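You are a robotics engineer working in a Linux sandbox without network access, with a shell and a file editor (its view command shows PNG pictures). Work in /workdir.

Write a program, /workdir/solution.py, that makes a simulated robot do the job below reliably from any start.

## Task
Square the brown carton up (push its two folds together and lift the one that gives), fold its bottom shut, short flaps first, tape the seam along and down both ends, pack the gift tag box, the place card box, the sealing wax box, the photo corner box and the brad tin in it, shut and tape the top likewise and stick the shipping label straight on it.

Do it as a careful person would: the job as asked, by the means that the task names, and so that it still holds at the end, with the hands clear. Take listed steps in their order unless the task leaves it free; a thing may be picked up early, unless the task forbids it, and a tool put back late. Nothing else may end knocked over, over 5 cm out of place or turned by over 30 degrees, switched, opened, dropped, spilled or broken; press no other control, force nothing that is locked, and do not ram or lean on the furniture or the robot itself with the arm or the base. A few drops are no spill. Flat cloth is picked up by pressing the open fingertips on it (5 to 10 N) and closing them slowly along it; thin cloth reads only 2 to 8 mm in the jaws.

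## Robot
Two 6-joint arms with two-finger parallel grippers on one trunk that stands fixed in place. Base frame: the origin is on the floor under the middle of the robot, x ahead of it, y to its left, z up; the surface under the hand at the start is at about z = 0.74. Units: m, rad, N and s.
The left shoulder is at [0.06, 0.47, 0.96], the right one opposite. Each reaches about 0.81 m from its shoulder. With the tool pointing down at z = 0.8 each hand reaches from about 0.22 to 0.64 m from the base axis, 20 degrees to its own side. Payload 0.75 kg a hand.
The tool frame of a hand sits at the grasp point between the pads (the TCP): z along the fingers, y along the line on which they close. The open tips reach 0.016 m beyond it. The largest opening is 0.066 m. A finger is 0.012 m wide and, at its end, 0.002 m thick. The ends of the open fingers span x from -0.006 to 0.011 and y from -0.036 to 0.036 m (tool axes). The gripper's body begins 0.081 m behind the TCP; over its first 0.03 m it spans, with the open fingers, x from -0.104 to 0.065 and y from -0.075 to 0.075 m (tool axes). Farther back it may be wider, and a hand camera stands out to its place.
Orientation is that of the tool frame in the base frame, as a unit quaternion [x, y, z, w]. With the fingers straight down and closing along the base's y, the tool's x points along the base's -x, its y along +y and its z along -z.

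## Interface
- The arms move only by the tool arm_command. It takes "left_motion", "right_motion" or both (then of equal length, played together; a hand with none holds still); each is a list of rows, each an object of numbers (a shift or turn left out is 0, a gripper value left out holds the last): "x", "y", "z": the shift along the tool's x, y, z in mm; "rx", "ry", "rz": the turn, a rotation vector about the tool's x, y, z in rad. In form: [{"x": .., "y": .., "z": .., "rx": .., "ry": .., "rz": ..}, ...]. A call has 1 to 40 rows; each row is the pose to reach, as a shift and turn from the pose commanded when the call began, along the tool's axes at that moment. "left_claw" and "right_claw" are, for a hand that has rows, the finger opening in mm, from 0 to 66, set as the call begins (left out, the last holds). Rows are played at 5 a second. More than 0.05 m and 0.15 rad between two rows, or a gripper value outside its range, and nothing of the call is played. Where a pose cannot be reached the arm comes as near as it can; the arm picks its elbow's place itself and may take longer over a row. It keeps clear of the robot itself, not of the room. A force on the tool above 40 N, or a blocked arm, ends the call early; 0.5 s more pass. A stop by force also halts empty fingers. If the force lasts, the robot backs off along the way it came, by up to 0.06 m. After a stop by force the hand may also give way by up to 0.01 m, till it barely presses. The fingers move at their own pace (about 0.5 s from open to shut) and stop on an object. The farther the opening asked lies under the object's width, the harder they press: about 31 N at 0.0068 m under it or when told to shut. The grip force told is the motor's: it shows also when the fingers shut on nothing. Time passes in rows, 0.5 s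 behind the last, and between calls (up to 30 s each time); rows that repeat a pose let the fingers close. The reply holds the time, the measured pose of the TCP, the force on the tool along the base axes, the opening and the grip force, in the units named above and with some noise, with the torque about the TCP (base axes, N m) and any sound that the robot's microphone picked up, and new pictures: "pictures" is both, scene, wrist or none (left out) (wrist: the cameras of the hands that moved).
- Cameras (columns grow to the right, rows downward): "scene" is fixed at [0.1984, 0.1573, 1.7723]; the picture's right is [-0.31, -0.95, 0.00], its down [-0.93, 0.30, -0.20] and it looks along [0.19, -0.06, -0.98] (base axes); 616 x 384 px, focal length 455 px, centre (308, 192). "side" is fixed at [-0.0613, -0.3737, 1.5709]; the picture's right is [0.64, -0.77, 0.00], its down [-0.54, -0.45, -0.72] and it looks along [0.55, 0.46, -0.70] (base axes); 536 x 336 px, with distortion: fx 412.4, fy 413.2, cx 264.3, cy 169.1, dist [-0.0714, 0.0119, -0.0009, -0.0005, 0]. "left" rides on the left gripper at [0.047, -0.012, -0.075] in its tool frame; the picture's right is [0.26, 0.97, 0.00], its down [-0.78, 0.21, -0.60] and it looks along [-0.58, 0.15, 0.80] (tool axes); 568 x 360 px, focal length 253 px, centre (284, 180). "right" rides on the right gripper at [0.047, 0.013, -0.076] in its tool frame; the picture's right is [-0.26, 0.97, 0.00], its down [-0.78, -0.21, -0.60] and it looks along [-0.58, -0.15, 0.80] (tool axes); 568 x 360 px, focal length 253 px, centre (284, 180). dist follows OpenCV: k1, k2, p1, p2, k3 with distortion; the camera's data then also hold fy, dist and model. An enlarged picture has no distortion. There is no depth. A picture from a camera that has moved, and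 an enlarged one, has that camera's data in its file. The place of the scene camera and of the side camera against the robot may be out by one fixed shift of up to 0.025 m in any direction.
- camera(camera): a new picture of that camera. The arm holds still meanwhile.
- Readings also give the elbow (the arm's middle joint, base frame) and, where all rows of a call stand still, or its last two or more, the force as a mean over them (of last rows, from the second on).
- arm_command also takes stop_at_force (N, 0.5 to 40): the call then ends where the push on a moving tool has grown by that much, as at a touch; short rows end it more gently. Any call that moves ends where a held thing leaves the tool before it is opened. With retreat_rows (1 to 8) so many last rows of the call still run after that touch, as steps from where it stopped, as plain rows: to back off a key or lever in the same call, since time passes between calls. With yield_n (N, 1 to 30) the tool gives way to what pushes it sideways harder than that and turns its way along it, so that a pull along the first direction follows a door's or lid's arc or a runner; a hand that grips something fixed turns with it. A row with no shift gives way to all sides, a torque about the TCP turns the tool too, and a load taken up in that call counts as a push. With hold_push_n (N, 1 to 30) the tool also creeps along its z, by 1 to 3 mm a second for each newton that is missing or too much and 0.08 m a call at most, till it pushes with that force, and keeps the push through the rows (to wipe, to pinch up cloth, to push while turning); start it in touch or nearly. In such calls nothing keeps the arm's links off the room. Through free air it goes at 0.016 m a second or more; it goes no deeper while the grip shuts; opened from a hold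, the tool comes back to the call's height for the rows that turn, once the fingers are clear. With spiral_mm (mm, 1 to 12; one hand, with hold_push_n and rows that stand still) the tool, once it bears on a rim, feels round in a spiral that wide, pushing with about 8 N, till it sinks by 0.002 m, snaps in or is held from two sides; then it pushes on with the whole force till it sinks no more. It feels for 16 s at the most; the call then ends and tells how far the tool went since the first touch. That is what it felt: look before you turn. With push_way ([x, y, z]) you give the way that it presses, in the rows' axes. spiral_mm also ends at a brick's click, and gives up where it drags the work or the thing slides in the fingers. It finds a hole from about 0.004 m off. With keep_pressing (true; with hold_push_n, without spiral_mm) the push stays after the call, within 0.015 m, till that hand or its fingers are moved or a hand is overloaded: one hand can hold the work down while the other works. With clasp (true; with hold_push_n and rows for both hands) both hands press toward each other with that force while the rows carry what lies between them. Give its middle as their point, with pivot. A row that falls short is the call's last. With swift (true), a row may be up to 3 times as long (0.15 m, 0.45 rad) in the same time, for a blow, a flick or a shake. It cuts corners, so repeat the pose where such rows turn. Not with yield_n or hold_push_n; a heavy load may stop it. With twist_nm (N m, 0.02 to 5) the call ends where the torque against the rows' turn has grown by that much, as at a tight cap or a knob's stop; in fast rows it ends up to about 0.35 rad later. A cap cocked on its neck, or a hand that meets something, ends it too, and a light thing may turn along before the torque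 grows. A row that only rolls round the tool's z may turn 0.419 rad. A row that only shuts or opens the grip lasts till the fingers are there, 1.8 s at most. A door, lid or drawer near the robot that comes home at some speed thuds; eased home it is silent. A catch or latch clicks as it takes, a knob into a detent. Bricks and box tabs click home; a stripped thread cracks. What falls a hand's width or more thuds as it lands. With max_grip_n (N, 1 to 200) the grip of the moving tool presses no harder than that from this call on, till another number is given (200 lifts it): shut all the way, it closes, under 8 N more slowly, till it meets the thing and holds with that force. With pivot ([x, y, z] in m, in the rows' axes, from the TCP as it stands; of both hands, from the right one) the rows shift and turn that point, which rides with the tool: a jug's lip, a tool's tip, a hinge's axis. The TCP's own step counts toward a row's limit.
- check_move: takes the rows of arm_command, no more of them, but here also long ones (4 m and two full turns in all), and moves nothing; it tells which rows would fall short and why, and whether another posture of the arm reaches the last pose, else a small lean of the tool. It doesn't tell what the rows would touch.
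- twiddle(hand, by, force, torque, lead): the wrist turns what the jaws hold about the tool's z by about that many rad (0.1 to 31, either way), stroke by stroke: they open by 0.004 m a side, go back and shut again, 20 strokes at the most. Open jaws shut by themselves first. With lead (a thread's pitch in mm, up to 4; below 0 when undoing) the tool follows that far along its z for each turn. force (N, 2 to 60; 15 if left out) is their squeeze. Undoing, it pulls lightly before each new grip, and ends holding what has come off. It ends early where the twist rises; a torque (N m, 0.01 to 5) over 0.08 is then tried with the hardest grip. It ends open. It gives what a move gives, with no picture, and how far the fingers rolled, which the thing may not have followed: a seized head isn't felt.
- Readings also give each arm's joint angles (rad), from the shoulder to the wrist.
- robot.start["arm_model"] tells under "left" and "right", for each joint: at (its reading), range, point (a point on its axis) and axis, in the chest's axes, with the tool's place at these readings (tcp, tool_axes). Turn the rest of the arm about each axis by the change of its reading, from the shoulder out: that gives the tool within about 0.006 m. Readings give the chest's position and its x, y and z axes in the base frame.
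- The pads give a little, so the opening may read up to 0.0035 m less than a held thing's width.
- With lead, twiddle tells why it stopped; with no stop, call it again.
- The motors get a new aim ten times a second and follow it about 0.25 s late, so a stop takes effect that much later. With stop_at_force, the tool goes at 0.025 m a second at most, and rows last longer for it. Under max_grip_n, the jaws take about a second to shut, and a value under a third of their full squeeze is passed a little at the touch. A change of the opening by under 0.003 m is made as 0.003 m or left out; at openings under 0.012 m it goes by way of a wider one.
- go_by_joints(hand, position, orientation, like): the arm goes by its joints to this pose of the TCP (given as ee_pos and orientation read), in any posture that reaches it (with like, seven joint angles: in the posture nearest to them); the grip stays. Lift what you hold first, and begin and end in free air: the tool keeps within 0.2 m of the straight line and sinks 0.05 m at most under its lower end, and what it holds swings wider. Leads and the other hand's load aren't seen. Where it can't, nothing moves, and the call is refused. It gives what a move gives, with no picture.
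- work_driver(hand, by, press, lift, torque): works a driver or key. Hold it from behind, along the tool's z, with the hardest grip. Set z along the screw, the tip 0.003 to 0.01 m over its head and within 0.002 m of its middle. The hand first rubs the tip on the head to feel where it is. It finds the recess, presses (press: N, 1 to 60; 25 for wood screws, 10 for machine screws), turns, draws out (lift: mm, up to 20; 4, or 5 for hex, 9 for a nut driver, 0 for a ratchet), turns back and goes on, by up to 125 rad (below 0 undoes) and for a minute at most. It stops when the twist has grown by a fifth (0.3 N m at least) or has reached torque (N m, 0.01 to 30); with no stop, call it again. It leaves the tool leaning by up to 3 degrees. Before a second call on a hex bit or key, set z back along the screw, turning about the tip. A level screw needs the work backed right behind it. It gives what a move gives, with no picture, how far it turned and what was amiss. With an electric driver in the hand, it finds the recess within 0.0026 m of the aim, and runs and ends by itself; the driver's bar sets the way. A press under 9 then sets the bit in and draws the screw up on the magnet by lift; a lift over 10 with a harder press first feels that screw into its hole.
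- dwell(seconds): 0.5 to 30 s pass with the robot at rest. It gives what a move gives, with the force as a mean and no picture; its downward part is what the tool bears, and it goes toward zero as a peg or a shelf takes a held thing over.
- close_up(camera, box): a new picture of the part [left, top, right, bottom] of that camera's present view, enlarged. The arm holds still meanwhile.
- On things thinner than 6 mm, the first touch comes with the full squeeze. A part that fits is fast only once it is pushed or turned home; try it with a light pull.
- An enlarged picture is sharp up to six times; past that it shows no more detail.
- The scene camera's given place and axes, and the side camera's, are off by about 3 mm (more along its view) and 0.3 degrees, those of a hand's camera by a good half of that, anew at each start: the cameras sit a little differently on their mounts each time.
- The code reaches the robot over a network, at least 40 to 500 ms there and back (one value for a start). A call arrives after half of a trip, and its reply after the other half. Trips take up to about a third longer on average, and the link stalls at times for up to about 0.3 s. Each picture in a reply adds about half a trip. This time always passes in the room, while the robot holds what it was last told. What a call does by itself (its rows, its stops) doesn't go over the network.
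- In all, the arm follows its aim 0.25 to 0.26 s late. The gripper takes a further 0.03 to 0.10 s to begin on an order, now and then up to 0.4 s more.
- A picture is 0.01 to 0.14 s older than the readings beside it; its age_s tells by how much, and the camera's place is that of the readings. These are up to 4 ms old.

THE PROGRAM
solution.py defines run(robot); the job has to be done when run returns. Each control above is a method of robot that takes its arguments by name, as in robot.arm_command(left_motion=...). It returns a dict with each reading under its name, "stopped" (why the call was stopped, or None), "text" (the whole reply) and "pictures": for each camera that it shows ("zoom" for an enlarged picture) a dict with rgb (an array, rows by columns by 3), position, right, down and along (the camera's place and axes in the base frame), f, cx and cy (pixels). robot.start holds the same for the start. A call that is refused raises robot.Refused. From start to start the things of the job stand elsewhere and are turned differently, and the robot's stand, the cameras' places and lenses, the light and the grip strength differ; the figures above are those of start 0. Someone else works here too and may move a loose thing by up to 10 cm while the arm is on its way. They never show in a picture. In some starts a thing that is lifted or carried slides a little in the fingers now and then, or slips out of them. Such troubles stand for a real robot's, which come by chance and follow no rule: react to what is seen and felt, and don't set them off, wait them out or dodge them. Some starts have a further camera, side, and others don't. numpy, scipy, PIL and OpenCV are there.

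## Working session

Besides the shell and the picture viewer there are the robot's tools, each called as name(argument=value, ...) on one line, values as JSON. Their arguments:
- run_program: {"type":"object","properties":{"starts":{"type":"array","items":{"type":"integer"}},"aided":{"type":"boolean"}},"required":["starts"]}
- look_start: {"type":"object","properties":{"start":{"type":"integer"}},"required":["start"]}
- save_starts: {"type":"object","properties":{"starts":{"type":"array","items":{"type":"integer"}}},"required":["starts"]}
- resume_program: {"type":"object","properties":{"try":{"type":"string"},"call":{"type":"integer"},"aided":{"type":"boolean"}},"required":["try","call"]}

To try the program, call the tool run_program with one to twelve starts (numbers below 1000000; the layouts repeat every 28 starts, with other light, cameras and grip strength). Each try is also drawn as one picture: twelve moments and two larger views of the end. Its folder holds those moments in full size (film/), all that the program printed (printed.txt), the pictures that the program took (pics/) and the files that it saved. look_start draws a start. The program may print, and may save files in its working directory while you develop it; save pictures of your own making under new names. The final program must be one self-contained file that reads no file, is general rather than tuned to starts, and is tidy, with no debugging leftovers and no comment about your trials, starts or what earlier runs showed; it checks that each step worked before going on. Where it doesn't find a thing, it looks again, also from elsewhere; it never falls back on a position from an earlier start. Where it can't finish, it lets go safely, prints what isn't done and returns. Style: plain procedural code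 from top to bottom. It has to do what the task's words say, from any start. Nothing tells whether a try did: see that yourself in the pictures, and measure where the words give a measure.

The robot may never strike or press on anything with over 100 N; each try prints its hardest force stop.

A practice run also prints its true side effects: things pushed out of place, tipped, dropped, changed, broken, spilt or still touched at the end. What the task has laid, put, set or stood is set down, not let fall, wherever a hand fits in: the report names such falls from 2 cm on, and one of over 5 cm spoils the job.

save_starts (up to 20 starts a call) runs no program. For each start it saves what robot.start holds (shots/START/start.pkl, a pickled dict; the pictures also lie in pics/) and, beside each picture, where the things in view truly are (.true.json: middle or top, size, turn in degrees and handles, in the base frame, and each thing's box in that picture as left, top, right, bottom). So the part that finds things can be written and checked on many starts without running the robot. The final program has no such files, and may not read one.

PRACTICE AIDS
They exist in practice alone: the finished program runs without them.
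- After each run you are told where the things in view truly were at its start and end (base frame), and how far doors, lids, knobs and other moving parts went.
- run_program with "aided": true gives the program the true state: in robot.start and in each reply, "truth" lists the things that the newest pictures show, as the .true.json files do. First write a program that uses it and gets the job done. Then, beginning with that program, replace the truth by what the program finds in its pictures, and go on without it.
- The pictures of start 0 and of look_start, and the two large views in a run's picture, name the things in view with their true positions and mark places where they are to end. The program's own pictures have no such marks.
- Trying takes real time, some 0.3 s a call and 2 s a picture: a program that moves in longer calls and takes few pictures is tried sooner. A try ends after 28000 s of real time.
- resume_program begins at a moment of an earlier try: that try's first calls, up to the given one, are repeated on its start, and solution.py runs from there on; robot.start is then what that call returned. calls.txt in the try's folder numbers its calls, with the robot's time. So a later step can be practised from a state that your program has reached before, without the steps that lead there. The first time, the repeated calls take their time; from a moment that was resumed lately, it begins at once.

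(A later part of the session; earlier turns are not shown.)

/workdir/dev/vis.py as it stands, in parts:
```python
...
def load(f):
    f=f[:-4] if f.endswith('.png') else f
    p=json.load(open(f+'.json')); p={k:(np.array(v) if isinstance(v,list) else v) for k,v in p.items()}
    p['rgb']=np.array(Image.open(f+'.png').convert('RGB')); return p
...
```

```bash
cd /workdir && cat src/p2_motion.py
```

```text
# ------------------------------------------------------------------ the arms

STATE = {}      # the robot, its newest readings and the scene camera
ARM = {}        # for each hand: calibration, aim, command and what it bears
BLOCKS = {}     # for each thing, the boxes that the hands keep clear of

HOME = np.array([-0.85, -0.3, 2.0, 0.0, 1.25, 0.0])
STIFFNESS = np.array([110, 106, 150, 30, 60, 20.])
# A joint's lag in degrees: constant, per N m of weight, friction, and friction per N m.
LAG = np.array([[0.05, 0, 0.15, 0], [0.2, 0.1, 0.5, 0.068], [0.15, 0.025, 0.4, 0.016],
                [0, 0.2, 0.2, 0], [0, 0.2, 0.22, 0], [0, 0, 0.25, 0]])
LAG_SPREAD = np.array([[0.1, 0, 0.05, 0], [0.2, 0.06, 0.1, 0.015], [0.2, 0.04, 0.1, 0.01],
                       [0.15, 0.2, 0.08, 0], [0.15, 0.2, 0.08, 0], [0.2, 0, 0.1, 0]])
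FINGERTIP = np.array([0, 0, 0.016])
NO_FORCE = (FINGERTIP, np.zeros(3))


def call(control, **arguments):
    reply = getattr(STATE['robot'], control)(**arguments)
    STATE['readings'].update(reply)
    return reply


def joints(hand):
    return np.delete(STATE['readings'][hand + '_joint angles'], 2)


def width(hand):
    return STATE['readings'][hand + '_width']


def actual(hand):
    """Where the tool truly is: the joint readings, put right by the calibration."""
    return forward(hand, joints(hand) + ARM[hand]['offset'])


def fingertip(hand):
    return apply(actual(hand), FINGERTIP)


def aim(hand):
    return forward(hand, ARM[hand]['q'])


def begin(robot):
    STATE.update(robot=robot, readings=dict(robot.start), doubts=[])
    for hand in SIDE:
        q = joints(hand)
        ARM[hand] = dict(offset=np.zeros(6), q=q, way=np.zeros(6), bias=np.zeros(6), lag=LAG.copy(), seen=[],
                         command=nominal(hand, q), load=NO_FORCE, push=NO_FORCE, held=np.zeros((0, 3)), opening=0.066)
    BLOCKS['table'] = [((0.9, 0, 0), 0.8, 2.0, TABLE)]
    BLOCKS['trunk'] = [((-0.2, 0, 0), 0.37, 0.62, 0.833)] + [((*s[:2], 0), 0.075, 0.075, 1.0) for s in SHOULDER.values()]


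def distance(points, spot, a, b, top):
    """The least distance of the points from a box that stands at a spot, with this half length, half width and top."""
    p = (points - [spot[0], spot[1], top]) @ rot(Z, spot[2] * DEG)
    d = np.c_[np.abs(p[:, 0]) - a, np.abs(p[:, 1]) - b, p[:, 2]]
    return (np.linalg.norm(np.maximum(d, 0), axis=1) + np.minimum(d.max(1), 0)).min()


def clearance(points, skip=()):
    """The least distance of the points from the known things."""
    return min(distance(points, *box) for name, boxes in BLOCKS.items() if name not in skip for box in boxes)


def room(hand, poses, opening=None, skip=()):
    """The least clearance of a hand, with what it holds, over these poses."""
    points = np.vstack([hand_points(hand, ARM[hand]['opening'] if opening is None else opening), ARM[hand]['held']])
    return clearance(np.vstack([apply(T, points) for T in poses]), skip)


def sag(hand, way):
    """How far the fingertips sink for each metre that they are held back while pushing this way."""
    points, axes, T = links(hand, ARM[hand]['q'])
    levers = np.cross(axes, apply(T, FINGERTIP) - points)
    give = levers.T @ (levers @ way / STIFFNESS)
    return give[2] / (give @ way)


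def torques(hand, q):
    """The joint torques from the arm's own weight, and those from what the hand bears and pushes."""
    points, axes, T = links(hand, q)

    def of(p, force):
        return np.einsum('ij,ij->i', np.cross(p - points, force), axes)

    own = (of(points[0] + 0.7 * (points[2] - points[0]), -7.8 * Z) * [1, 1, 0, 0, 0, 0]
           + of((points[2] + points[3]) / 2, -10.9 * Z) * [1, 1, 1, 0, 0, 0] + of(apply(T, [-0.013, 0, -0.115]), -11 * Z))
    return own, sum(of(apply(T, p), -force) for p, force in (ARM[hand]['load'], ARM[hand]['push']))


def lag_terms(hand):
    arm = ARM[hand]
    own, outer = torques(hand, arm['q'])
    return np.c_[np.ones(6), own, -arm['way'], -arm['way'] * np.abs(own + outer)], outer / STIFFNESS


def command_for(hand, q):
    """Take q as the new aim and give the joint angles to ask for, allowing for sag, friction and pushing."""
    arm = ARM[hand]
    arm['way'] = np.clip(arm['way'] + (q - arm['q']) / (0.25 * DEG), -1, 1)
    arm['q'] = q
    terms, give = lag_terms(hand)
    return q - arm['offset'] - (terms * arm['lag']).sum(1) * DEG - give + arm['bias']


def learn_lag(hand, before, asked):
    """Refit the lag of the joints that have just made a free move."""
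    arm = ARM[hand]
    if arm['push'][1].any():
        return
    q = joints(hand)
    terms, give = lag_terms(hand)
    error = (q - asked - give) / DEG
    usable = (np.abs(q - before) > 0.7 * DEG) & (np.abs(arm['way']) > 0.99) & (np.abs(error - (terms * arm['lag']).sum(1)) < 1.5)
    usable[[3, 5]] &= abs(q[4]) > 0.3
    arm['seen'] = arm['seen'][-99:] + [(terms * usable[:, None], error * usable)]
    weight = 4 * 0.97 ** np.arange(len(arm['seen']))[::-1]
    for j in range(6):
        A = np.array([t[j] for t, _ in arm['seen']])
        left = (np.array([e[j] for _, e in arm['seen']]) - A @ LAG[j]) * weight
        A = A * LAG_SPREAD[j] * weight[:, None]
        arm['lag'][j] = LAG[j] + LAG_SPREAD[j] * np.linalg.solve(A.T @ A + np.eye(4), A.T @ left)


def push(hand, force, at=FINGERTIP):
    """From the next move on, the hand presses with this force at this point of the tool."""
    ARM[hand]['push'] = (np.asarray(at, float), np.asarray(force, float))


def hop(hand, q, last_resort=False):
    """Go to these joint angles in one move by the joints."""
    arm = ARM[hand]
    kept, before = dict(arm), joints(hand)
    arm['bias'] = np.zeros(6)
    asked = np.clip(command_for(hand, q), LIMITS[:, 0] + 0.01, LIMITS[:, 1] - 0.01)
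    T = nominal(hand, asked)
    try:
        reply = call('go_by_joints', hand=hand, position=T[:3, 3].tolist(), like=np.insert(asked, 2, 0).tolist(),
                     orientation=Rotation.from_matrix(T[:3, :3]).as_quat().tolist())
    except STATE['robot'].Refused:
        arm.update(kept)
        if np.abs(q - arm['q']).max() < 0.3:
            if last_resort:
                raise Failed(f'the {hand} arm found no way') from None
            return play({hand: np.linspace(arm['q'], q, 5)[1:]})
        hop(hand, (arm['q'] + q) / 2, last_resort)
        return hop(hand, q, last_resort)
    arm['command'] = T
    if reply['stopped']:
        halted(hand)
        if 'held thing' not in reply['stopped']:
            raise Failed(reply['stopped'])
        return hop(hand, q, last_resort)
    learn_lag(hand, before, asked)


def halted(hand):
    """After a stop, the aim is where the arm has come to."""
    q = joints(hand)
    ARM[hand].update(q=q + ARM[hand]['offset'], way=np.zeros(6), command=nominal(hand, q))


def travel(hand, goal, skip=()):
    """Go to these joint angles through free air, raising the arm on the way as far as it needs."""
    start = ARM[hand]['q']
    ways = []
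    for lift in (0, 0.15, 0.3, 0.5, 0.7):
        up = np.array([0, lift, 0, 0, 0, 0])
        stops = [start, start - up, goal - up, goal] if lift else [start, goal]
        path = np.vstack([np.linspace(a, b, int(np.abs(b - a).max() / 0.08) + 2) for a, b in zip(stops, stops[1:])])
        free = room(hand, [forward(hand, q) for q in path], skip=skip)
        ways.append((free - 0.01 * lift, stops))
        if free > min(0.04, room(hand, [aim(hand), forward(hand, goal)], skip=skip) - 0.004):
            break
    stops = max(ways, key=lambda way: way[0])[1]
    for a, b in zip(stops, stops[1:]):
        for q in np.linspace(a, b, int(np.abs(b - a).max() / 1.8) + 2)[1:]:
            hop(hand, q)


def play(paths, hold=0, **options):
    """Follow joint paths of equal length by rows, with one hand or both."""
    paths = {hand: list(path) + [path[-1]] * hold for hand, path in paths.items()}
    before = {hand: joints(hand) for hand in paths}
    rows = {hand: [ARM[hand]['command']] for hand in paths}
    count = len(next(iter(paths.values())))
    for i in range(count):
        asked = {hand: command_for(hand, path[i]) for hand, path in paths.items()}
        ends = {hand: nominal(hand, q) for hand, q in asked.items()}
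        n = 1 + int(max(np.max(np.divide(gap(rows[hand][-1], T), (0.048, 0.145))) for hand, T in ends.items()))
        for hand, T in ends.items():
            rows[hand] += [between(rows[hand][-1], T, (k + 1) / n) for k in range(n)]
    for first in range(1, len(next(iter(rows.values()))), 40):
        motions = {}
        for hand in paths:
            steps = [inverse(ARM[hand]['command']) @ T for T in rows[hand][first:first + 40]]
            motions[hand + '_motion'] = [dict(zip(('x', 'y', 'z', 'rx', 'ry', 'rz'),
                                                  np.r_[1000 * D[:3, 3], turn_of(D[:3, :3])].tolist())) for D in steps]
        reply = call('arm_command', **motions, **options)
        for hand in paths:
            ARM[hand]['command'] = rows[hand][first:first + 40][-1]
        STATE['sounds'] = STATE.get('sounds', '') + ' '.join(s for s in reply['text'].split('\n') if s.startswith('heard'))
        if reply['stopped'] or 'short by' in reply['text']:
            return carry_on(paths, reply['stopped'], options)
    for hand in paths:
        learn_lag(hand, before[hand], asked[hand])


def carry_on(paths, stopped, options):
    """After a call has ended early: give up if a hand met something, else take up the paths again."""
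    for hand in paths:
        halted(hand)
    if stopped and 'held thing' not in stopped:
        for hand in paths:
            push(hand, np.zeros(3))
            hop(hand, ARM[hand]['q'], True)
        raise Failed(stopped)
    apart = sum(np.array([np.add(*gap(aim(hand), forward(hand, q))) for q in path]) for hand, path in paths.items())
    nearest_row = min(int(np.argmin(apart)) + 1, len(apart) - 1)
    for hand, path in paths.items():
        hop(hand, path[nearest_row], True)
    if nearest_row + 1 < len(apart):
        play({hand: path[nearest_row + 1:] for hand, path in paths.items()}, **options)


def trace(starts, ways, step=0.03, turn=0.1):
    """Joint paths, in time with each other, along straight lines through the poses of each hand."""
    count = max(len(way) for way in ways.values())
    ways = {hand: [forward(hand, starts[hand])] + list(way) + [way[-1]] * (count - len(way)) for hand, way in ways.items()}
    paths = {hand: [starts[hand]] for hand in ways}
    for i in range(count):
        n = 1 + int(max(np.max(np.divide(gap(way[i], way[i + 1]), (step, turn))) for way in ways.values()) - 1e-3)
        for hand, way in ways.items():
            for k in range(n):
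                paths[hand].append(nearest(hand, between(way[i], way[i + 1], (k + 1) / n), paths[hand][-1]))
    return {hand: np.array(path[1:]) for hand, path in paths.items()}


def go(step=0.03, turn=0.1, hold=0, **ways):
    """Move the named hands along straight lines to a pose, or through a list of poses."""
    ways = {hand: [way] if isinstance(way, np.ndarray) else way for hand, way in ways.items()}
    paths = trace({hand: ARM[hand]['q'] for hand in ways}, ways, step, turn)
    for hand, path in paths.items():
        if min(slack(q - ARM[hand]['offset']) for q in path) < 0:
            raise Failed(f'a joint of the {hand} arm would come to its end')
    play(paths, hold)


def together(stations):
    """Turn a list of {hand: pose} into {hand: list of poses}."""
    return {hand: [station[hand] for station in stations] for hand in stations[0]}


def ease(hand, way):
    """The best posture to begin this way in, and how well the arm gets through it: below 0, it doesn't."""
    stretch = 6 * (0.598 - max(np.linalg.norm(wrist_of(T) - SHOULDER[hand]) for T in way))
    options = []
    for start in postures(hand, way[0]):
        try:
            path = trace({hand: start}, {hand: way}, 0.06, 0.25)[hand]
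        except Failed:
            break
        score = min(min(slack(q - ARM[hand]['offset']) for q in path) - 0.04, np.abs(path[:, 4]).min() - 0.15, stretch, 0.25)
        options.append((score - 0.003 * np.abs(start - ARM[hand]['q']).max(), start))
    return max(options, key=lambda option: option[0], default=(min(stretch, -0.04), None))


def spare(hand, way, opening=None, skip=()):
    """How much a hand has to spare on this way, in its joints and in room: below 0, it doesn't get through."""
    return min(ease(hand, way)[0], 8 * room(hand, way, opening, skip))


def choose(hand, ways, opening=None, skip=(), enough=0.08):
    """The first of these ways that the hand has enough to spare on, else the best of them."""
    rated = []
    for way in ways:
        rated.append((spare(hand, way, opening, skip), way))
        if rated[-1][0] >= enough:
            break
    return max(rated, key=lambda option: option[0])[1]


def best_plan(margins, starts, steps):
    """The values that leave the most to spare in all the margins, searched from the best of the starts."""
    def tightness(x):
        return np.log(np.exp(-np.clip(margins(x), -2, 2) / 0.02).sum())

    start = np.array(min(starts, key=tightness), float)
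    simplex = start + np.vstack([np.zeros(len(steps)), np.diag(steps)])
    return minimize(tightness, start, method='Nelder-Mead', options=dict(initial_simplex=simplex, maxfev=25 * len(steps))).x


def approach(hand, way, opening=None, skip=()):
    """Travel to the first of these poses, in a posture from which the others can be reached."""
    start = ease(hand, way)[1]
    if start is None:
        raise Failed(f'the {hand} hand cannot reach {np.round(way[0][:3, 3], 2)}')
    travel(hand, start, skip)
    if opening is not None:
        jaws(**{hand: opening})


def blocked(hand):
    """Whether the hand has come to rest on something on its way down."""
    return actual(hand)[2, 3] - aim(hand)[2, 3] > 0.009


def settle(*hands):
    """Take out what is left between aim and actual place."""
    for _ in range(3):
        off = [hand for hand in hands if gap(actual(hand), aim(hand))[0] > 0.0015 and not blocked(hand)]
        if not off:
            return
        for hand in off:
            arm = ARM[hand]
            error = arm['q'] - joints(hand) - arm['offset']
            error = np.clip(error, -DEG, DEG) * (np.abs(error) > 0.1 * DEG)
            arm['bias'] = arm['bias'] + error
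            arm['way'] = np.where(error != 0, np.sign(error), arm['way'])
        play({hand: [ARM[hand]['q']] for hand in off})


def let_down(step, **goals):
    """Come down to these poses; the last few millimetres by the shoulders alone, which stop the most exactly."""
    levers = {hand: np.linalg.norm((T[:3, 3] - SHOULDER[hand])[:2]) for hand, T in goals.items()}
    for hand, lever in levers.items():
        ARM[hand]['bias'] = ARM[hand]['bias'] - np.eye(6)[1] * 0.003 / lever
    go(step, **goals)
    for _ in range(3):
        over = {hand: (fingertip(hand) - apply(T, FINGERTIP))[2] for hand, T in goals.items()}
        high = [hand for hand in goals if over[hand] > 0.0006]
        if not high:
            return
        for hand in high:
            ARM[hand]['bias'] = ARM[hand]['bias'] + np.eye(6)[1] * min(over[hand], 0.005) / levers[hand]
        play({hand: [ARM[hand]['q']] for hand in high})


def jaws(**openings):
    """Set the named hands' openings, in m."""
    for hand, opening in openings.items():
        ARM[hand]['opening'] = opening
    play({hand: [ARM[hand]['q']] for hand in openings}, 2, **{hand + '_claw': 1000 * w for hand, w in openings.items()})


def park(*hands):
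    for hand in hands or SIDE:
        if np.abs(ARM[hand]['q'] - HOME).max() > 0.01:
            travel(hand, HOME)
```

```bash
cd /workdir && ls runs | tail -8; ls runs/132_start56 runs/132_start56/film; ls runs/132_start56/pics | tail -20; cat tmp/v2.py
```

```text
128_start70
128_start71
128_start78
128_start81
129_start56
130_start56
131_start56
132_start56
runs/132_start56:
calls.txt
film
film.png
log.txt
moves.txt
pics
pics.pkl
printed.txt
show_001.jpg
show_002.jpg
show_003.jpg
show_004.jpg
show_005.jpg
show_006.jpg
show_007.jpg
show_008.jpg
show_009.jpg
show_010.jpg
show_011.jpg
show_012.jpg
show_013.jpg
show_014.jpg
show_015.jpg
show_016.jpg
show_017.jpg
show_018.jpg
show_019.jpg
show_020.jpg
show_021.jpg
show_022.jpg
show_023.jpg
show_024.jpg
show_025.jpg
show_026.jpg
show_027.jpg
show_028.jpg
show_029.jpg
show_030.jpg
show_031.jpg
show_032.jpg
show_033.jpg
show_034.jpg
show_035.jpg
show_036.jpg
show_037.jpg
show_038.jpg
show_039.jpg
show_040.jpg
show_041.jpg
show_042.jpg
show_043.jpg
show_044.jpg
show_045.jpg
show_046.jpg
show_047.jpg
solution.py

runs/132_start56/film:
00_349s.png
01_387s.png
02_408s.png
03_454s.png
04_504s.png
05_532s.png
06_592s.png
07_624s.png
08_693s.png
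09_772s.png
10_814s.png
11_877s.png
500_zoom.json
500_zoom.png
501_zoom.json
501_zoom.png
506_right.json
506_right.png
509_zoom.json
509_zoom.png
522_zoom.json
522_zoom.png
523_zoom.json
523_zoom.png
524_zoom.json
524_zoom.png
525_zoom.json
525_zoom.png
529_right.json
529_right.png
533_zoom.json
533_zoom.png
exec(open('/workdir/dev/off.py').read())
ims=[]
for a in sys.argv[1].split():
    r,ids=a.split(':'); P=pickle.load(open(f'/workdir/runs/{r}/pics.pkl','rb'))
    for i in ids.split(','):
        im=cv2.imdecode(P[int(i)]['jpg'],1); cv2.putText(im,f'{r[4:]}:{i}',(4,22),0,0.7,(255,255,0),2); ims.append(im)
save(tile(ims,int(sys.argv[2]),int(sys.argv[3])))
```

View /workdir/runs/132_start56/film.png

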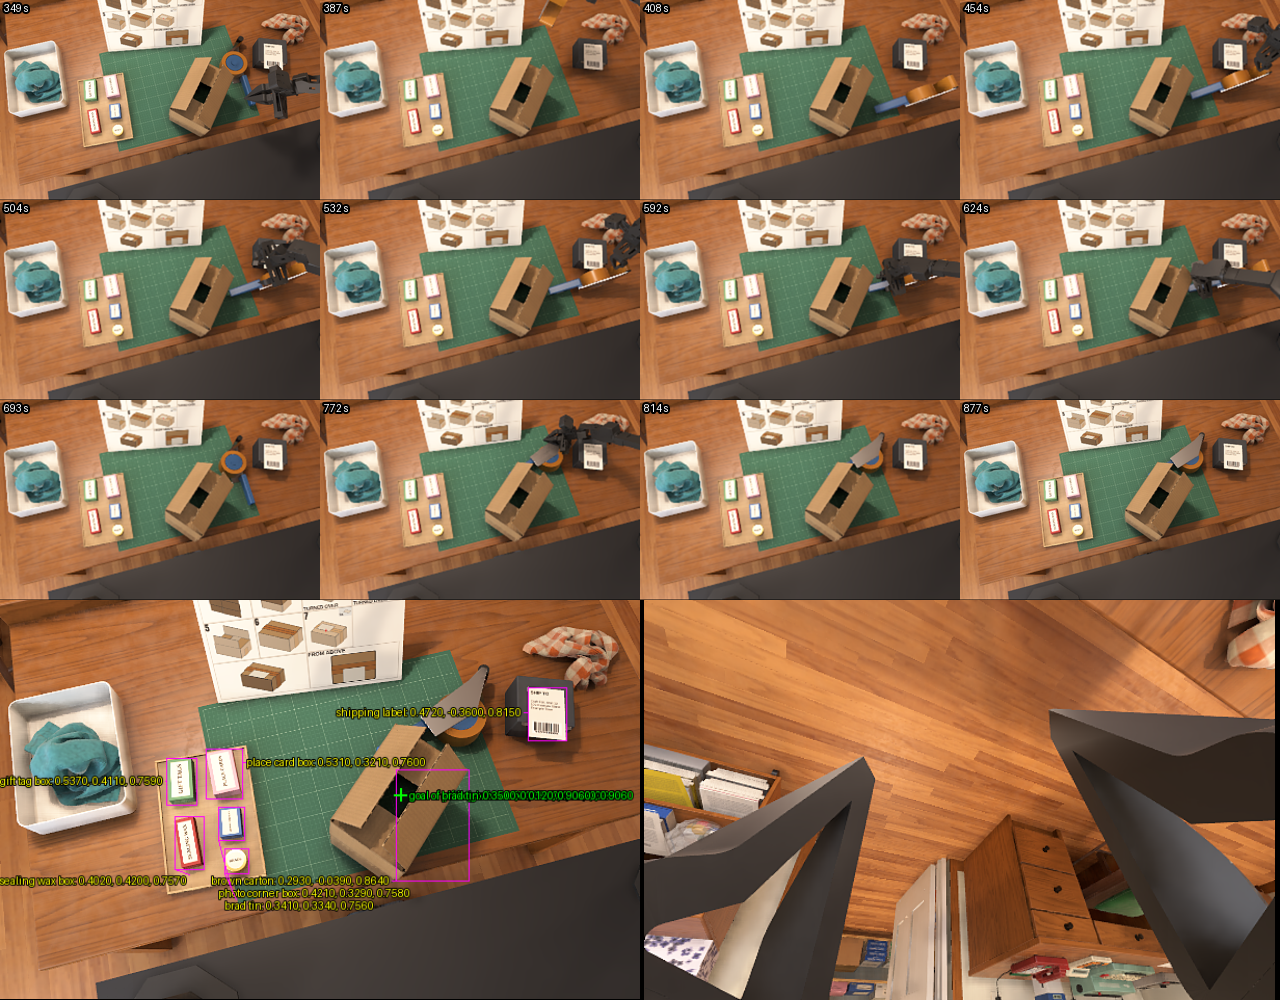

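```bash
cd /workdir && ./lq 132_start56 | tail -32 | cut -c1-200; python3 -c "
import pickle
P=pickle.load(open('runs/132_start56/pics.pkl','rb')); print(len(P), list(P)[-3:] if isinstance(P,dict) else '')"
```

```text
 758 SLIDE 60
 758 NUDGE tape gun [ 688 -183 760] [-99 -10 0]
792 [69, 70] flat 0 [ -29 -448 101] | on its roll 133 [ 156 -280 74] | on its back 307 [ 179 -280 74] | face down 3 [ 168 -287 51]
 792 SLIDE tipping -0.64
 792 SLIDE -60
 792 REFUSED go_by_joints right it found no way there; nothing moved [-0.86 -0.28 1.99 0.03 1.23 0.03] [ 0.76 -0.57 0. 2.83 0.02 0.84 -0.48]
 798 REFUSED go_by_joints right it found no way there; nothing moved [-0.05 -0.42 2.41 0.02 1.04 -0.22] [ 0.76 -0.57 0. 2.83 0.02 0.84 -0.49]
 800 REFUSED go_by_joints right it found no way there; nothing moved [ 0.36 -0.49 2.62 0.02 0.94 -0.35] [ 0.76 -0.57 0. 2.83 0.02 0.84 -0.49]
 802 REFUSED go_by_joints right it found no way there; nothing moved [ 0.55 -0.52 2.72 0.02 0.9 -0.42] [ 0.76 -0.57 0. 2.83 0.02 0.84 -0.49]
 804 SHORT right hand out of reach, approached as far as the arm can: row 4 (row 4: the arm would meet the robot's body; 
 804 REFUSED go_by_joints right it found no way there; nothing moved [ 0.71 -0.55 2.8 0.03 0.85 -0.47] [ 0.76 -0.57 0. 2.83 0.03 0.84 -0.49]
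 804 FAILED drop tidy_gun Failed the right arm found no way ['tidy_gun:1941', 'slide_gun:2425', 'slide_gun:1911', 'handle_gun:1885', 'approach:497', '
825 [75, 76] flat 0 [ 59 -424 92] | on its roll 133 [ 162 -278 78] | on its back 314 [ 179 -280 74] | face down -1 [ 173 -294 76]
 825 SLIDE tipping -0.64
 825 SLIDE -60
 825 REFUSED go_by_joints right it found no way there; nothing moved [-0.86 -0.28 1.99 0.03 1.23 0.03] [ 0.76 -0.57 0. 2.83 0.03 0.84 -0.49]
 832 REFUSED go_by_joints right it found no way there; nothing moved [-0.05 -0.42 2.4 0.03 1.04 -0.23] [ 0.76 -0.57 0. 2.83 0.03 0.84 -0.49]
 833 REFUSED go_by_joints right it found no way there; nothing moved [ 0.35 -0.49 2.61 0.03 0.94 -0.35] [ 0.76 -0.57 0. 2.83 0.03 0.84 -0.49]
 835 REFUSED go_by_joints right it found no way there; nothing moved [ 0.55 -0.52 2.72 0.03 0.89 -0.42] [ 0.76 -0.57 0. 2.83 0.03 0.84 -0.49]
 837 SHORT right hand out of reach, approached as far as the arm can: row 4 (row 4: the arm would meet the robot's body; 
 837 REFUSED go_by_joints right it found no way there; nothing moved [ 0.73 -0.56 2.8 0.02 0.85 -0.45] [ 0.76 -0.56 0. 2.83 0.03 0.84 -0.49]
 837 FAILED drop tidy_gun Failed the right arm found no way ['tidy_gun:1941', 'slide_gun:2425', 'slide_gun:1911', 'handle_gun:1885', 'approach:497', '
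858 [81, 82] flat 0 [ -13 -464 121] | on its roll 130 [ 163 -284 79] | on its back 301 [ 177 -280 72] | face down 14 [ 175 -294 62]
 858 SLIDE tipping -0.64
 858 SLIDE -60
 858 REFUSED go_by_joints right it found no way there; nothing moved [-0.86 -0.28 1.98 0.03 1.23 0.03] [ 0.79 -0.58 0. 2.83 0.03 0.85 -0.44]
 865 REFUSED go_by_joints right it found no way there; nothing moved [-0.04 -0.43 2.41 0.03 1.04 -0.2 ] [ 0.79 -0.58 0. 2.83 0.03 0.85 -0.44]
 867 REFUSED go_by_joints right it found no way there; nothing moved [ 0.37 -0.49 2.62 0.03 0.94 -0.31] [ 0.79 -0.58 0. 2.83 0.03 0.85 -0.44]
 868 REFUSED go_by_joints right it found no way there; nothing moved [ 0.58 -0.53 2.72 0.03 0.9 -0.38] [ 0.79 -0.58 0. 2.83 0.03 0.85 -0.44]
 870 SHORT right hand out of reach, approached as far as the arm can: row 4 (row 4: the arm would meet the robot's body; 
 870 REFUSED go_by_joints right it found no way there; nothing moved [ 0.75 -0.57 2.8 0.03 0.86 -0.42] [ 0.79 -0.57 0. 2.83 0.03 0.85 -0.44]
 870 FAILED drop tidy_gun Failed the right arm found no way ['tidy_gun:1941', 'slide_gun:2425', 'slide_gun:1911', 'handle_gun:1885', 'approach:497', '
84 
```

```bash
cd /workdir && python3 tmp/v2.py "132_start56:62,63,64,68" 2 640; ./lq 132_start56 | grep -n "^ *7[0-9][0-9]" | head -8 | cut -c1-220
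```

```text
23: 737 DROP mid [ 480 -174 1059]
24: 738 heard: thud
25:758 [63, 64] flat -2422 [ 606 -192 -91] | on its roll -1871 [ 547 -183 -102] | on its back -4588 [ 588 -239 -208] | face down 6128 [ 608 -191 -70]
26: 758 SLIDE tipping -1.83
27: 758 SLIDE 60
28: 758 NUDGE tape gun [ 688 -183 760] [-99 -10 0]
29:792 [69, 70] flat 0 [ -29 -448 101] | on its roll 133 [ 156 -280 74] | on its back 307 [ 179 -280 74] | face down 3 [ 168 -287 51]
30: 792 SLIDE tipping -0.64
```

View /workdir/tmp/a.png

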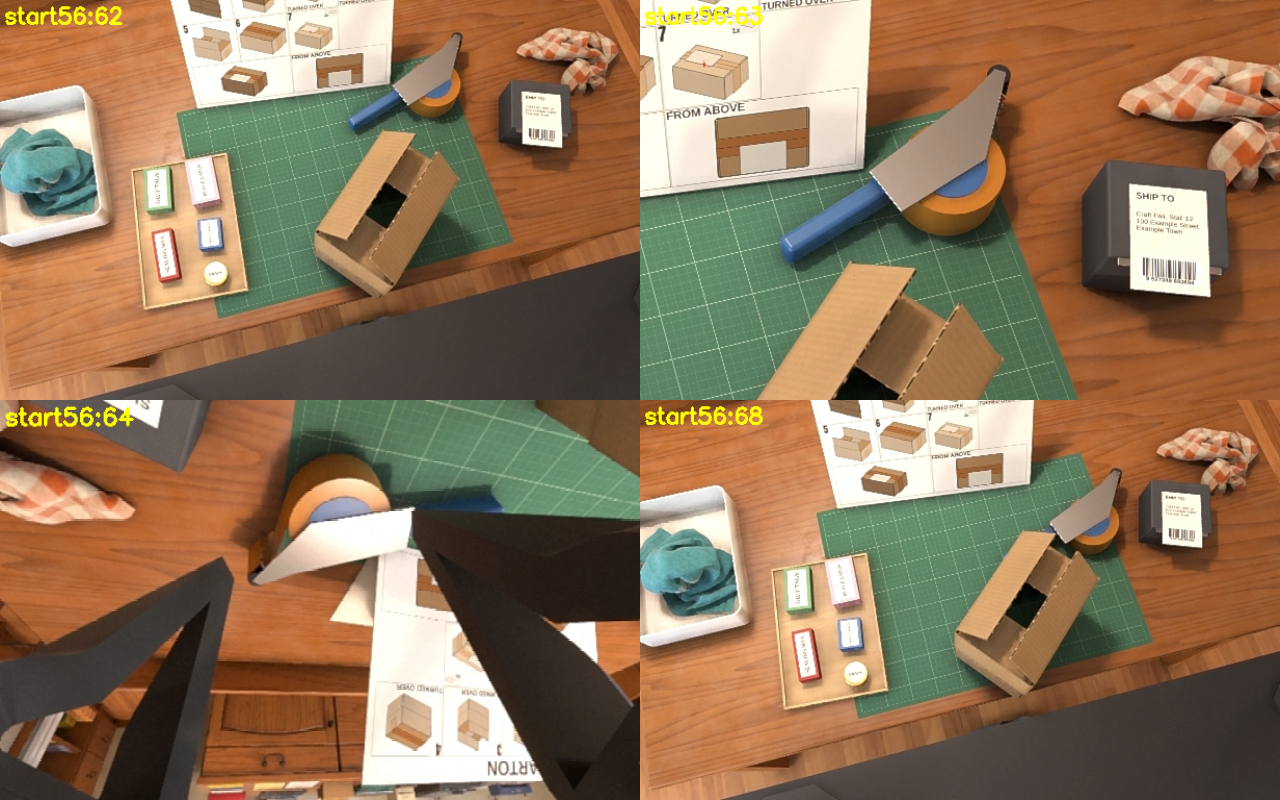

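```bash
cd /workdir && cat src/p4_seeing.py
```

```text
# ------------------------------------------------------------------ seeing

SPOT = {}       # for each thing, where it was last seen: x, y and turn in degrees
PALETTE = dict(grey=(0.04, -0.08), card=(0.26, -0.4), wood=(0.53, -0.63), orange=(0.45, -1.0), mat=(-0.35, -0.27),
               green=(-0.17, -0.36), pink=(0.21, -0.03), red=(0.85, -0.2), blue=(-0.22, 0.24))
# For each thing to pack: length, width, height and the colours of its box.
ITEMS = {'place card box': (0.095, 0.055, 0.03, 'pink red'), 'gift tag box': (0.09, 0.052, 0.028, 'green mat'),
         'sealing wax box': (0.1, 0.04, 0.024, 'red'), 'photo corner box': (0.06, 0.045, 0.026, 'blue'),
         'brad tin': (0.046, 0.046, 0.022, 'card wood orange')}
TRAY_FLOOR, LABEL_HEIGHT = 0.745, 0.815
LABEL_MATCH = 0.48      # more than for other things, as the empty feeder matches in part
LENGTH, BREADTH, HEIGHT, FLAP = 0.227, 0.153, 0.096, (0.076, 0.072)
# For each way the carton rests: the turn of its axes (length, breadth, toward the open end) and its middle's height.
STANCES = {'lying': (rot(X, -np.pi / 2), TABLE + BREADTH / 2 + 0.001), 'inverted': (np.eye(3), 0.864), 'upright': (np.eye(3), 0.791)}


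def share(picture, names):
    """For each pixel, how far it has one of the named colours, from 0 to 1."""
    if 'shares' not in picture:
        red, blue, light = colours(picture)
        far = np.array([(red - r) ** 2 + (blue - b) ** 2 for r, b in PALETTE.values()])
        weight = np.exp((far.min(0) - far) / 0.015)
        lit = np.clip((light - 3.2) / 0.4, 0, 1)
        shares = picture['shares'] = dict(zip(PALETTE, weight / weight.sum(0) * lit))
        bright = np.clip((light - 4.75) / 0.3, 0, 1)
        shares['white'] = shares['grey'] * bright
        shares['dark'] = 1 - lit + (shares['grey'] + shares['pink']) * (1 - bright)
        shares['pink'] = shares['pink'] * bright
    return sum(picture['shares'][name] for name in names.split())


def clue(picture, names):
    """For each pixel: 1 where it has one of these colours, -1 where it hasn't, 0 where the robot may hide it."""
    return 2 * share(picture, names) - 1 + (0 if 'dark' in names else share(picture, 'dark'))


def paint(picture, parts):
    """An image of which part shows where. A part is (number, points of a convex body); later ones cover earlier ones."""
    image = np.zeros(picture['rgb'].shape[:2], np.uint8)
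    for number, points in parts:
        cv2.fillConvexPoly(image, cv2.convexHull(np.round(16 * project(picture, points)).astype(np.int32)), number, shift=4)
    return image


def agreement(picture, parts, clues):
    """How well the parts agree with the clues, one for each number: in sum, and as a mean from -1 to 1."""
    image = paint(picture, parts)
    u, v, w, h = cv2.boundingRect(image)
    image = image[v:v + h, u:u + w]
    total = sum(float(field[v:v + h, u:u + w][image == k + 1].sum()) for k, field in enumerate(clues))
    return total, total / max(np.count_nonzero(image), 1)


def climb(score, x, steps, rounds=5):
    """Search from x for the highest score, in ever finer steps."""
    x = np.array(x, float)
    best = score(x)
    for moves in (np.diag(steps)[np.flatnonzero(steps)] / 2 ** k for k in range(rounds)):
        for _ in range(15):
            start = x
            for move in list(moves) + [None]:
                for trial in [2 * x - start] if move is None else [x + move, x - move]:
                    value = score(trial)
                    if value > best:
                        best, x = value, trial
                        break
            if x is start:
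                break
    return x


def on_plane(picture, pixels, z):
    """The points at this height that show at these pixels."""
    C = picture['pose']
    d = ((np.asarray(pixels) - picture['centre']) / picture['f']) @ C[:3, :2].T + C[:3, 2]
    return C[:3, 3] + d * (z - C[2, 3]) / np.minimum(d[..., 2:], -0.01)


def scan(picture, model, clues, guess, reach, turns):
    """The place within reach of the guess, and the turn, at which a model agrees best with the clues."""
    found = []
    small = [cv2.resize(field.astype(np.float32), None, fx=0.5, fy=0.5, interpolation=cv2.INTER_AREA) for field in clues]
    z = np.mean(model(guess)[-1][1][:, 2])
    middle = on_plane(picture, np.array(picture['rgb'].shape[1::-1]) / 2, z)
    for turn in turns:
        image = paint(picture, model(np.r_[middle[:2], guess[2] + turn, guess[3:]]))[::2, ::2]
        u, v, w, h = cv2.boundingRect(image)
        anchor = np.clip((project(picture, middle) / 2 - [u, v]).astype(int), 0, [w - 1, h - 1])
        score = sum(cv2.filter2D(field, -1, (image[v:v + h, u:u + w] == k + 1).astype(np.float32), anchor=tuple(anchor.tolist()),
                                 borderType=cv2.BORDER_CONSTANT) for k, field in enumerate(small))
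        spots = on_plane(picture, 2 * np.stack(np.indices(score.shape)[::-1], -1), z)[..., :2]
        score[np.linalg.norm(spots - guess[:2], axis=2) > reach] = -1e9
        found.append((score.max(), np.r_[spots.reshape(-1, 2)[score.argmax()], guess[2] + turn, guess[3:]]))
    return max(found, key=lambda option: option[0])[1]


def disc(x, y, radius, heights):
    return np.array([[x + radius * np.cos(a), y + radius * np.sin(a), z] for a in np.arange(16) * np.pi / 8 for z in heights])


def shape_of(name):
    """A thing's parts in its own frame, and the colours that they show in."""
    if name == 'tape gun':
        return [(1, corners((-0.19, -0.062), (-0.037, -0.017), (0.757, 0.781))), (2, disc(0, 0, 0.053, (0.748, 0.797))),
                (1, disc(0, 0, 0.037, (0.798,)))], ['blue', 'orange wood card']
    if name == 'label':
        return [(1, corners((-0.025, 0.08), (-0.052, 0.052), (LABEL_HEIGHT,))),
                (2, corners((-0.057, 0.057), (-0.038, 0.038), (LABEL_HEIGHT,)))], ['dark', 'white']
    if name == 'stuck label':
        top = STANCES['upright'][1] + HEIGHT / 2 + 0.002
        return [(1, corners((-0.07, 0.07), (-0.051, 0.051), (top,))),
                (2, corners((-0.057, 0.057), (-0.038, 0.038), (top,)))], ['card wood orange', 'white']
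    if name == 'tray':
        return [(1, corners((-0.145, 0.145), (-0.1, 0.1), (TABLE, 0.751)))], ['card white pink red blue green']
    length, breadth, height, paints = ITEMS[name]
    a, b, top = length / 2, breadth / 2, TRAY_FLOOR + height
    if length == breadth:
        return [(1, disc(0, 0, a + 0.003, (top,))), (2, disc(0, 0, a - 0.0055, (top,)))], [paints, 'white']
    return [(1, corners((-a, a), (-b, b), (TRAY_FLOOR, top))),
            (2, corners((0.0065 - a, a - 0.0065), (0.0065 - b, b - 0.0065), (top,)))], [paints, 'white']


def find(name, picture, guess, reach=0.0, swing=0):
    """Where a thing is in a picture, within reach and swing of the guess, and how well it matches there."""
    parts, paints = shape_of(name)
    hiding = carton_parts(STATE['stance'], SPOT['carton']) if name in ITEMS and picture['camera'] == 'scene' and 'carton' in SPOT else []
    clues = [clue(picture, names) * (paint(picture, hiding) == 0) for names in paints]

    def model(spot):
        return [(number, apply(placed(spot), points)) for number, points in parts]

    if reach:
        guess = scan(picture, model, clues, np.array(guess, float), reach, np.arange(-swing, swing + 1, 8))
    spot = climb(lambda x: agreement(picture, model(x), clues)[0], guess, [0.004, 0.004, 4 * (name != 'brad tin')])
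    return spot, agreement(picture, model(spot), clues)[1]


def around(spot, reach, top=0.8):
    return corners(spot[0] + np.array([-reach, reach]), spot[1] + np.array([-reach, reach]), (TABLE, top))


def part_of(spot, x, y, a, b, top, turn=0):
    """A box to keep clear of, given in the frame of a thing."""
    return (*apply(placed(spot), [x, y, 0])[:2], spot[2] + turn), a, b, top


def bounding(spot, points):
    """The box round these points that is lined up with a spot."""
    points = apply(inverse(placed(spot)), points)
    low, high = points.min(0), points.max(0)
    return part_of(spot, *(low + high)[:2] / 2, *(high - low)[:2] / 2, high[2])


def remember(name, spot):
    SPOT[name] = np.array(spot, float)
    if name == 'tape gun':
        BLOCKS[name] = [part_of(spot, 0, 0, 0.052, 0.022, 0.802, turn) for turn in (0, 45, 90, 135)] + [
            part_of(spot, 0.075, -0.043, 0.045, 0.03, 0.798), part_of(spot, -0.126, -0.027, 0.066, 0.012, 0.784)]
    elif name == 'label':
        BLOCKS['feeder'] = [part_of(spot, 0.026, 0, 0.062, 0.062, LABEL_HEIGHT)]
    elif name == 'tray':
        BLOCKS[name] = [part_of(spot, 0, 0, 0.145, 0.1, 0.752)]
    else:
        length, breadth, height, _ = ITEMS[name]
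        BLOCKS[name] = [part_of(spot, 0, 0, length / 2, breadth / 2, TRAY_FLOOR + height)]


def look_down(spot):
    """A picture of the table round a spot, from the camera of the hand on that side."""
    hand = 'left' if spot[1] > 0 else 'right'
    turn = bearing(np.r_[spot[:2], 0] - SHOULDER[hand])
    if len(ARM[hand]['held']):
        return CAMERA['scene']['whole']
    approach(hand, choose(hand, [[tip(np.r_[spot[:2], 0.97] - back * heading(turn), tool(turn, tilt))]
                                 for back, tilt in ((0.02, -10), (0.06, 0), (0.12, 15))], 0.066), 0.066)
    return take(hand)


def glance(name, guess, reach, swing):
    """Where the scene camera shows a thing, seen first widely and then close up, and how well it matches there."""
    body = np.vstack([points for _, points in shape_of(name)[0]])
    spot = find(name, look_at(around(guess, reach + np.abs(body[:, :2]).max() / 2), 0), guess, reach, swing)[0]
    return find(name, look_at(apply(placed(spot), body), 0.04), spot, 0.03, 8)


def look_for(name, guess=None, reach=0.13, swing=40):
    """Find a thing with the scene camera, if need be with the hands away, and then with a hand's camera."""
    guess, enough = SPOT[name] if guess is None else guess, LABEL_MATCH if name == 'label' else 0.3
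    for wider in (0, 0.1):
        spot, match = glance(name, guess, reach + wider, swing)
        if match > enough:
            return remember(name, spot)
        park(*[hand for hand in SIDE if not len(ARM[hand]['held'])])
    for step in (0, 0), (0, 0.08), (0, -0.08), (0.08, 0), (-0.08, 0):
        spot = find(name, look_down(np.add(guess[:2], step)), guess, reach + 0.05, swing)[0]
        spot, match = find(name, look_down(spot), spot, 0.03, 16)
        if match > enough:
            return remember(name, spot)
    raise Failed(f'the {name} is not to be seen')


def apart(a, b):
    """How far two spots are from each other, a degree counting as 2 mm."""
    return np.linalg.norm(np.subtract(a[:2], b[:2])) + 0.002 * abs(a[2] - b[2])


def still_in_view(name, hand):
    """From over a thing, see whether it has stayed where it was: with the hand's camera or, in doubt, the scene camera."""
    before = SPOT[name]
    for look in (lambda: take(hand), lambda: look_at(around(before, 0.1), 0)):
        spot, match = find(name, look(), before)
        along, across, _ = np.abs(apply(inverse(placed(before)), np.r_[spot[:2], 0]))
        if match > 0.15 and along < 0.012 and across < 0.005 and abs(spot[2] - before[2]) < 8:
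            return True
    return False


def find_leaflet():
    """Keep clear of the leaflet that stands on the far side of the mat: all that is white there."""
    mat = STATE['mat']
    picture = CAMERA['scene']['whole']
    spots = corners(mat[0] + np.arange(0.05, 0.3, 0.005), mat[1] + np.arange(-0.24, 0.24, 0.005), (TABLE,))
    white = spots[sample(picture, ndimage.minimum_filter(share(picture, 'white'), 3), spots) > 0.5]
    if len(white) < 50:
        return
    near, turn = max((np.percentile((white[:, :2] - mat) @ heading(t)[:2], 0.5), t) for t in range(-30, 31, 3))
    BLOCKS['leaflet'] = [part_of((*mat, turn), near + 0.1 + 0.3 * rise, 0, 0.1, 0.22, TABLE + rise + 0.09) for rise in (0, 0.09, 0.18)]


def carton_parts(stance, x):
    """The carton's panels. x holds its spot, the angle between its walls and how far each flap of the open end is shut."""
    if stance == 'flat':
        return [(1, apply(placed(x), corners((-0.185, 0.185), (-0.123, 0.123), (TABLE, TABLE + 0.009))))]
    axes, middle = STANCES[stance]
    side = BREADTH * heading(min(x[3], 91) if stance == 'lying' else x[3])
    ring = np.array([-LENGTH * X - side, LENGTH * X - side, LENGTH * X + side, -LENGTH * X + side]) / 2
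    T = placed(x, middle - (stance == 'lying') * (BREADTH - side[1]) / 2) @ pose([0, 0, 0], axes)
    panels = []
    for k in range(4):
        edge = ring[[k, (k + 1) % 4]]
        inward = np.cross(Z, unit(edge[1] - edge[0]))
        hinge = edge + 0.004 * unit(edge[1] - edge[0]) * [[1], [-1]]
        panels.append(np.vstack([edge + HEIGHT / 2 * Z, edge - HEIGHT / 2 * Z]))
        for end, angle in ((1, x[4 + k] * DEG), (-1, np.pi / 2 * STATE['taped'])):
            out = FLAP[k % 2] * (end * Z * np.cos(angle) + inward * np.sin(angle))
            panels.append(np.vstack([hinge, hinge + out]) + end * HEIGHT / 2 * Z)
    return [(1, apply(T, panel)) for panel in panels]


def card_clue(picture):
    """Where a picture shows the carton. Before the mat, all that is brown is taken for it."""
    mat = paint(picture, [(1, corners(*[m + np.array([0.01 - s / 2, s / 2 - 0.01]) for m, s in zip(STATE['mat'], MAT_SIZE)], (TABLE,)))])
    others = paint(picture, [(1, apply(placed(spot), corners((-a - 0.004, a + 0.004), (-b - 0.004, b + 0.004), (TABLE, top))))
                             for name in ('tray', 'tape gun') for spot, a, b, top in BLOCKS.get(name, [])])
    first = CAMERA['scene']['whole']
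    behind = sample(first, share(first, 'card'), on_plane(picture, np.stack(np.indices(mat.shape)[::-1], -1), TABLE))
    brown = np.where(mat, share(picture, 'card wood orange'), share(picture, 'card') * (1 - behind) - 0.4 * share(picture, 'wood'))
    return brown * (others == 0) - share(picture, 'mat green blue') - 0.5 * share(picture, 'white')


def fit_carton(pictures, stance, guess, reach, swing):
    """The carton's spot, wall angle and flap angles in these pictures, and how well it matches there: as a mean and in sum."""
    clues = [[card_clue(picture)] for picture in pictures]
    area = sum(np.count_nonzero(paint(picture, carton_parts(stance, guess))) for picture in pictures)
    spread = np.array([10] + [20] * 4)

    def score(x):
        if abs(x[2] - guess[2]) > swing + 15:
            return -np.inf
        parts = carton_parts(stance, x)
        seen = sum(agreement(picture, parts, fields)[0] for picture, fields in zip(pictures, clues))
        return seen / area - 0.002 * np.sum(((x - guess)[3:] / spread) ** 2)

    x = guess
    if reach:
        x = scan(pictures[0], lambda y: carton_parts(stance, y), clues[0], guess, reach, np.arange(-swing, swing + 1, 6))
    x = climb(score, x, [0.008, 0.008, 4] + [0] * 5, 2)
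    x = climb(score, x, [0.004, 0.004, 2] + [8 * (stance != 'flat')] * 5, 4)
    total, match = agreement(pictures[0], carton_parts(stance, x), clues[0])
    return x, match, total


def at(spot, along, across, z):
    """A point given along the carton (to the left), across it (away from the robot) and by its height."""
    return np.r_[spot[:2], z] + along * heading(spot[2]) + across * heading(spot[2] - 90)


def expect_carton(stance, spot, flaps=None, wall=90):
    """Note how the carton rests. Its flaps count from the right-hand wall's end on: long, short, long, short."""
    SPOT['carton'] = np.r_[spot[:3], wall, SPOT['carton'][4:] if flaps is None else flaps]
    STATE['stance'] = stance
    BLOCKS['carton'] = [bounding(spot, np.vstack([points for _, points in carton_parts(stance, SPOT['carton'])]))]


def see_carton(reach=0.12, swing=18, walls=()):
    """Find the carton near where it is expected. Gives its spot, its walls' angle and its flaps' angles."""
    stance, guess = STATE['stance'], SPOT['carton']
    for wider in (0, 0.1):
        picture = look_at(around(guess, 0.14 + reach / 2 + wider, BLOCKS['carton'][0][3]), 0)
        seen, match, _ = max((fit_carton([picture], stance, np.r_[guess[:3], wall, guess[4:]], reach + wider, swing + 300 * wider)
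                              for wall in walls or guess[3:4]), key=lambda fit: fit[2])
        if np.linalg.norm((seen - guess)[:2]) > 0.04:
            picture = look_at(around(seen, 0.18, BLOCKS['carton'][0][3]), 0)
            seen, match, _ = fit_carton([picture], stance, np.r_[seen[:4], guess[4:]], 0, 0)
        if match > 0.2:
            expect_carton(stance, seen, wall=seen[3])
            return seen
        park(*[hand for hand in SIDE if not len(ARM[hand]['held'])])
    raise Failed('the carton is not to be seen')


def look_round():
    """Find all the things of the job."""
    x, y = STATE['mat']
    STATE['taped'] = False
    look_for('tape gun', (x, y - 0.28, 0), 0.2)
    look_for('label', (x - 0.05, y - 0.45, 0), 0.2, 56)
    picture = look_at(around((x - 0.03, y + 0.35), 0.2), 0)
    for name in ITEMS:
        remember(name, find(name, picture, (x - 0.03, y + 0.35, 0), 0.22, 40)[0])
    remember('tray', find('tray', picture, np.r_[np.median([SPOT[name][:2] for name in ITEMS], 0), 0], 0.08, 16)[0])
    find_leaflet()
    BLOCKS.pop('unknown', None)
    expect_carton('flat', (x - 0.04, y, 90), np.zeros(4))
    see_carton(0.2, 42)
```

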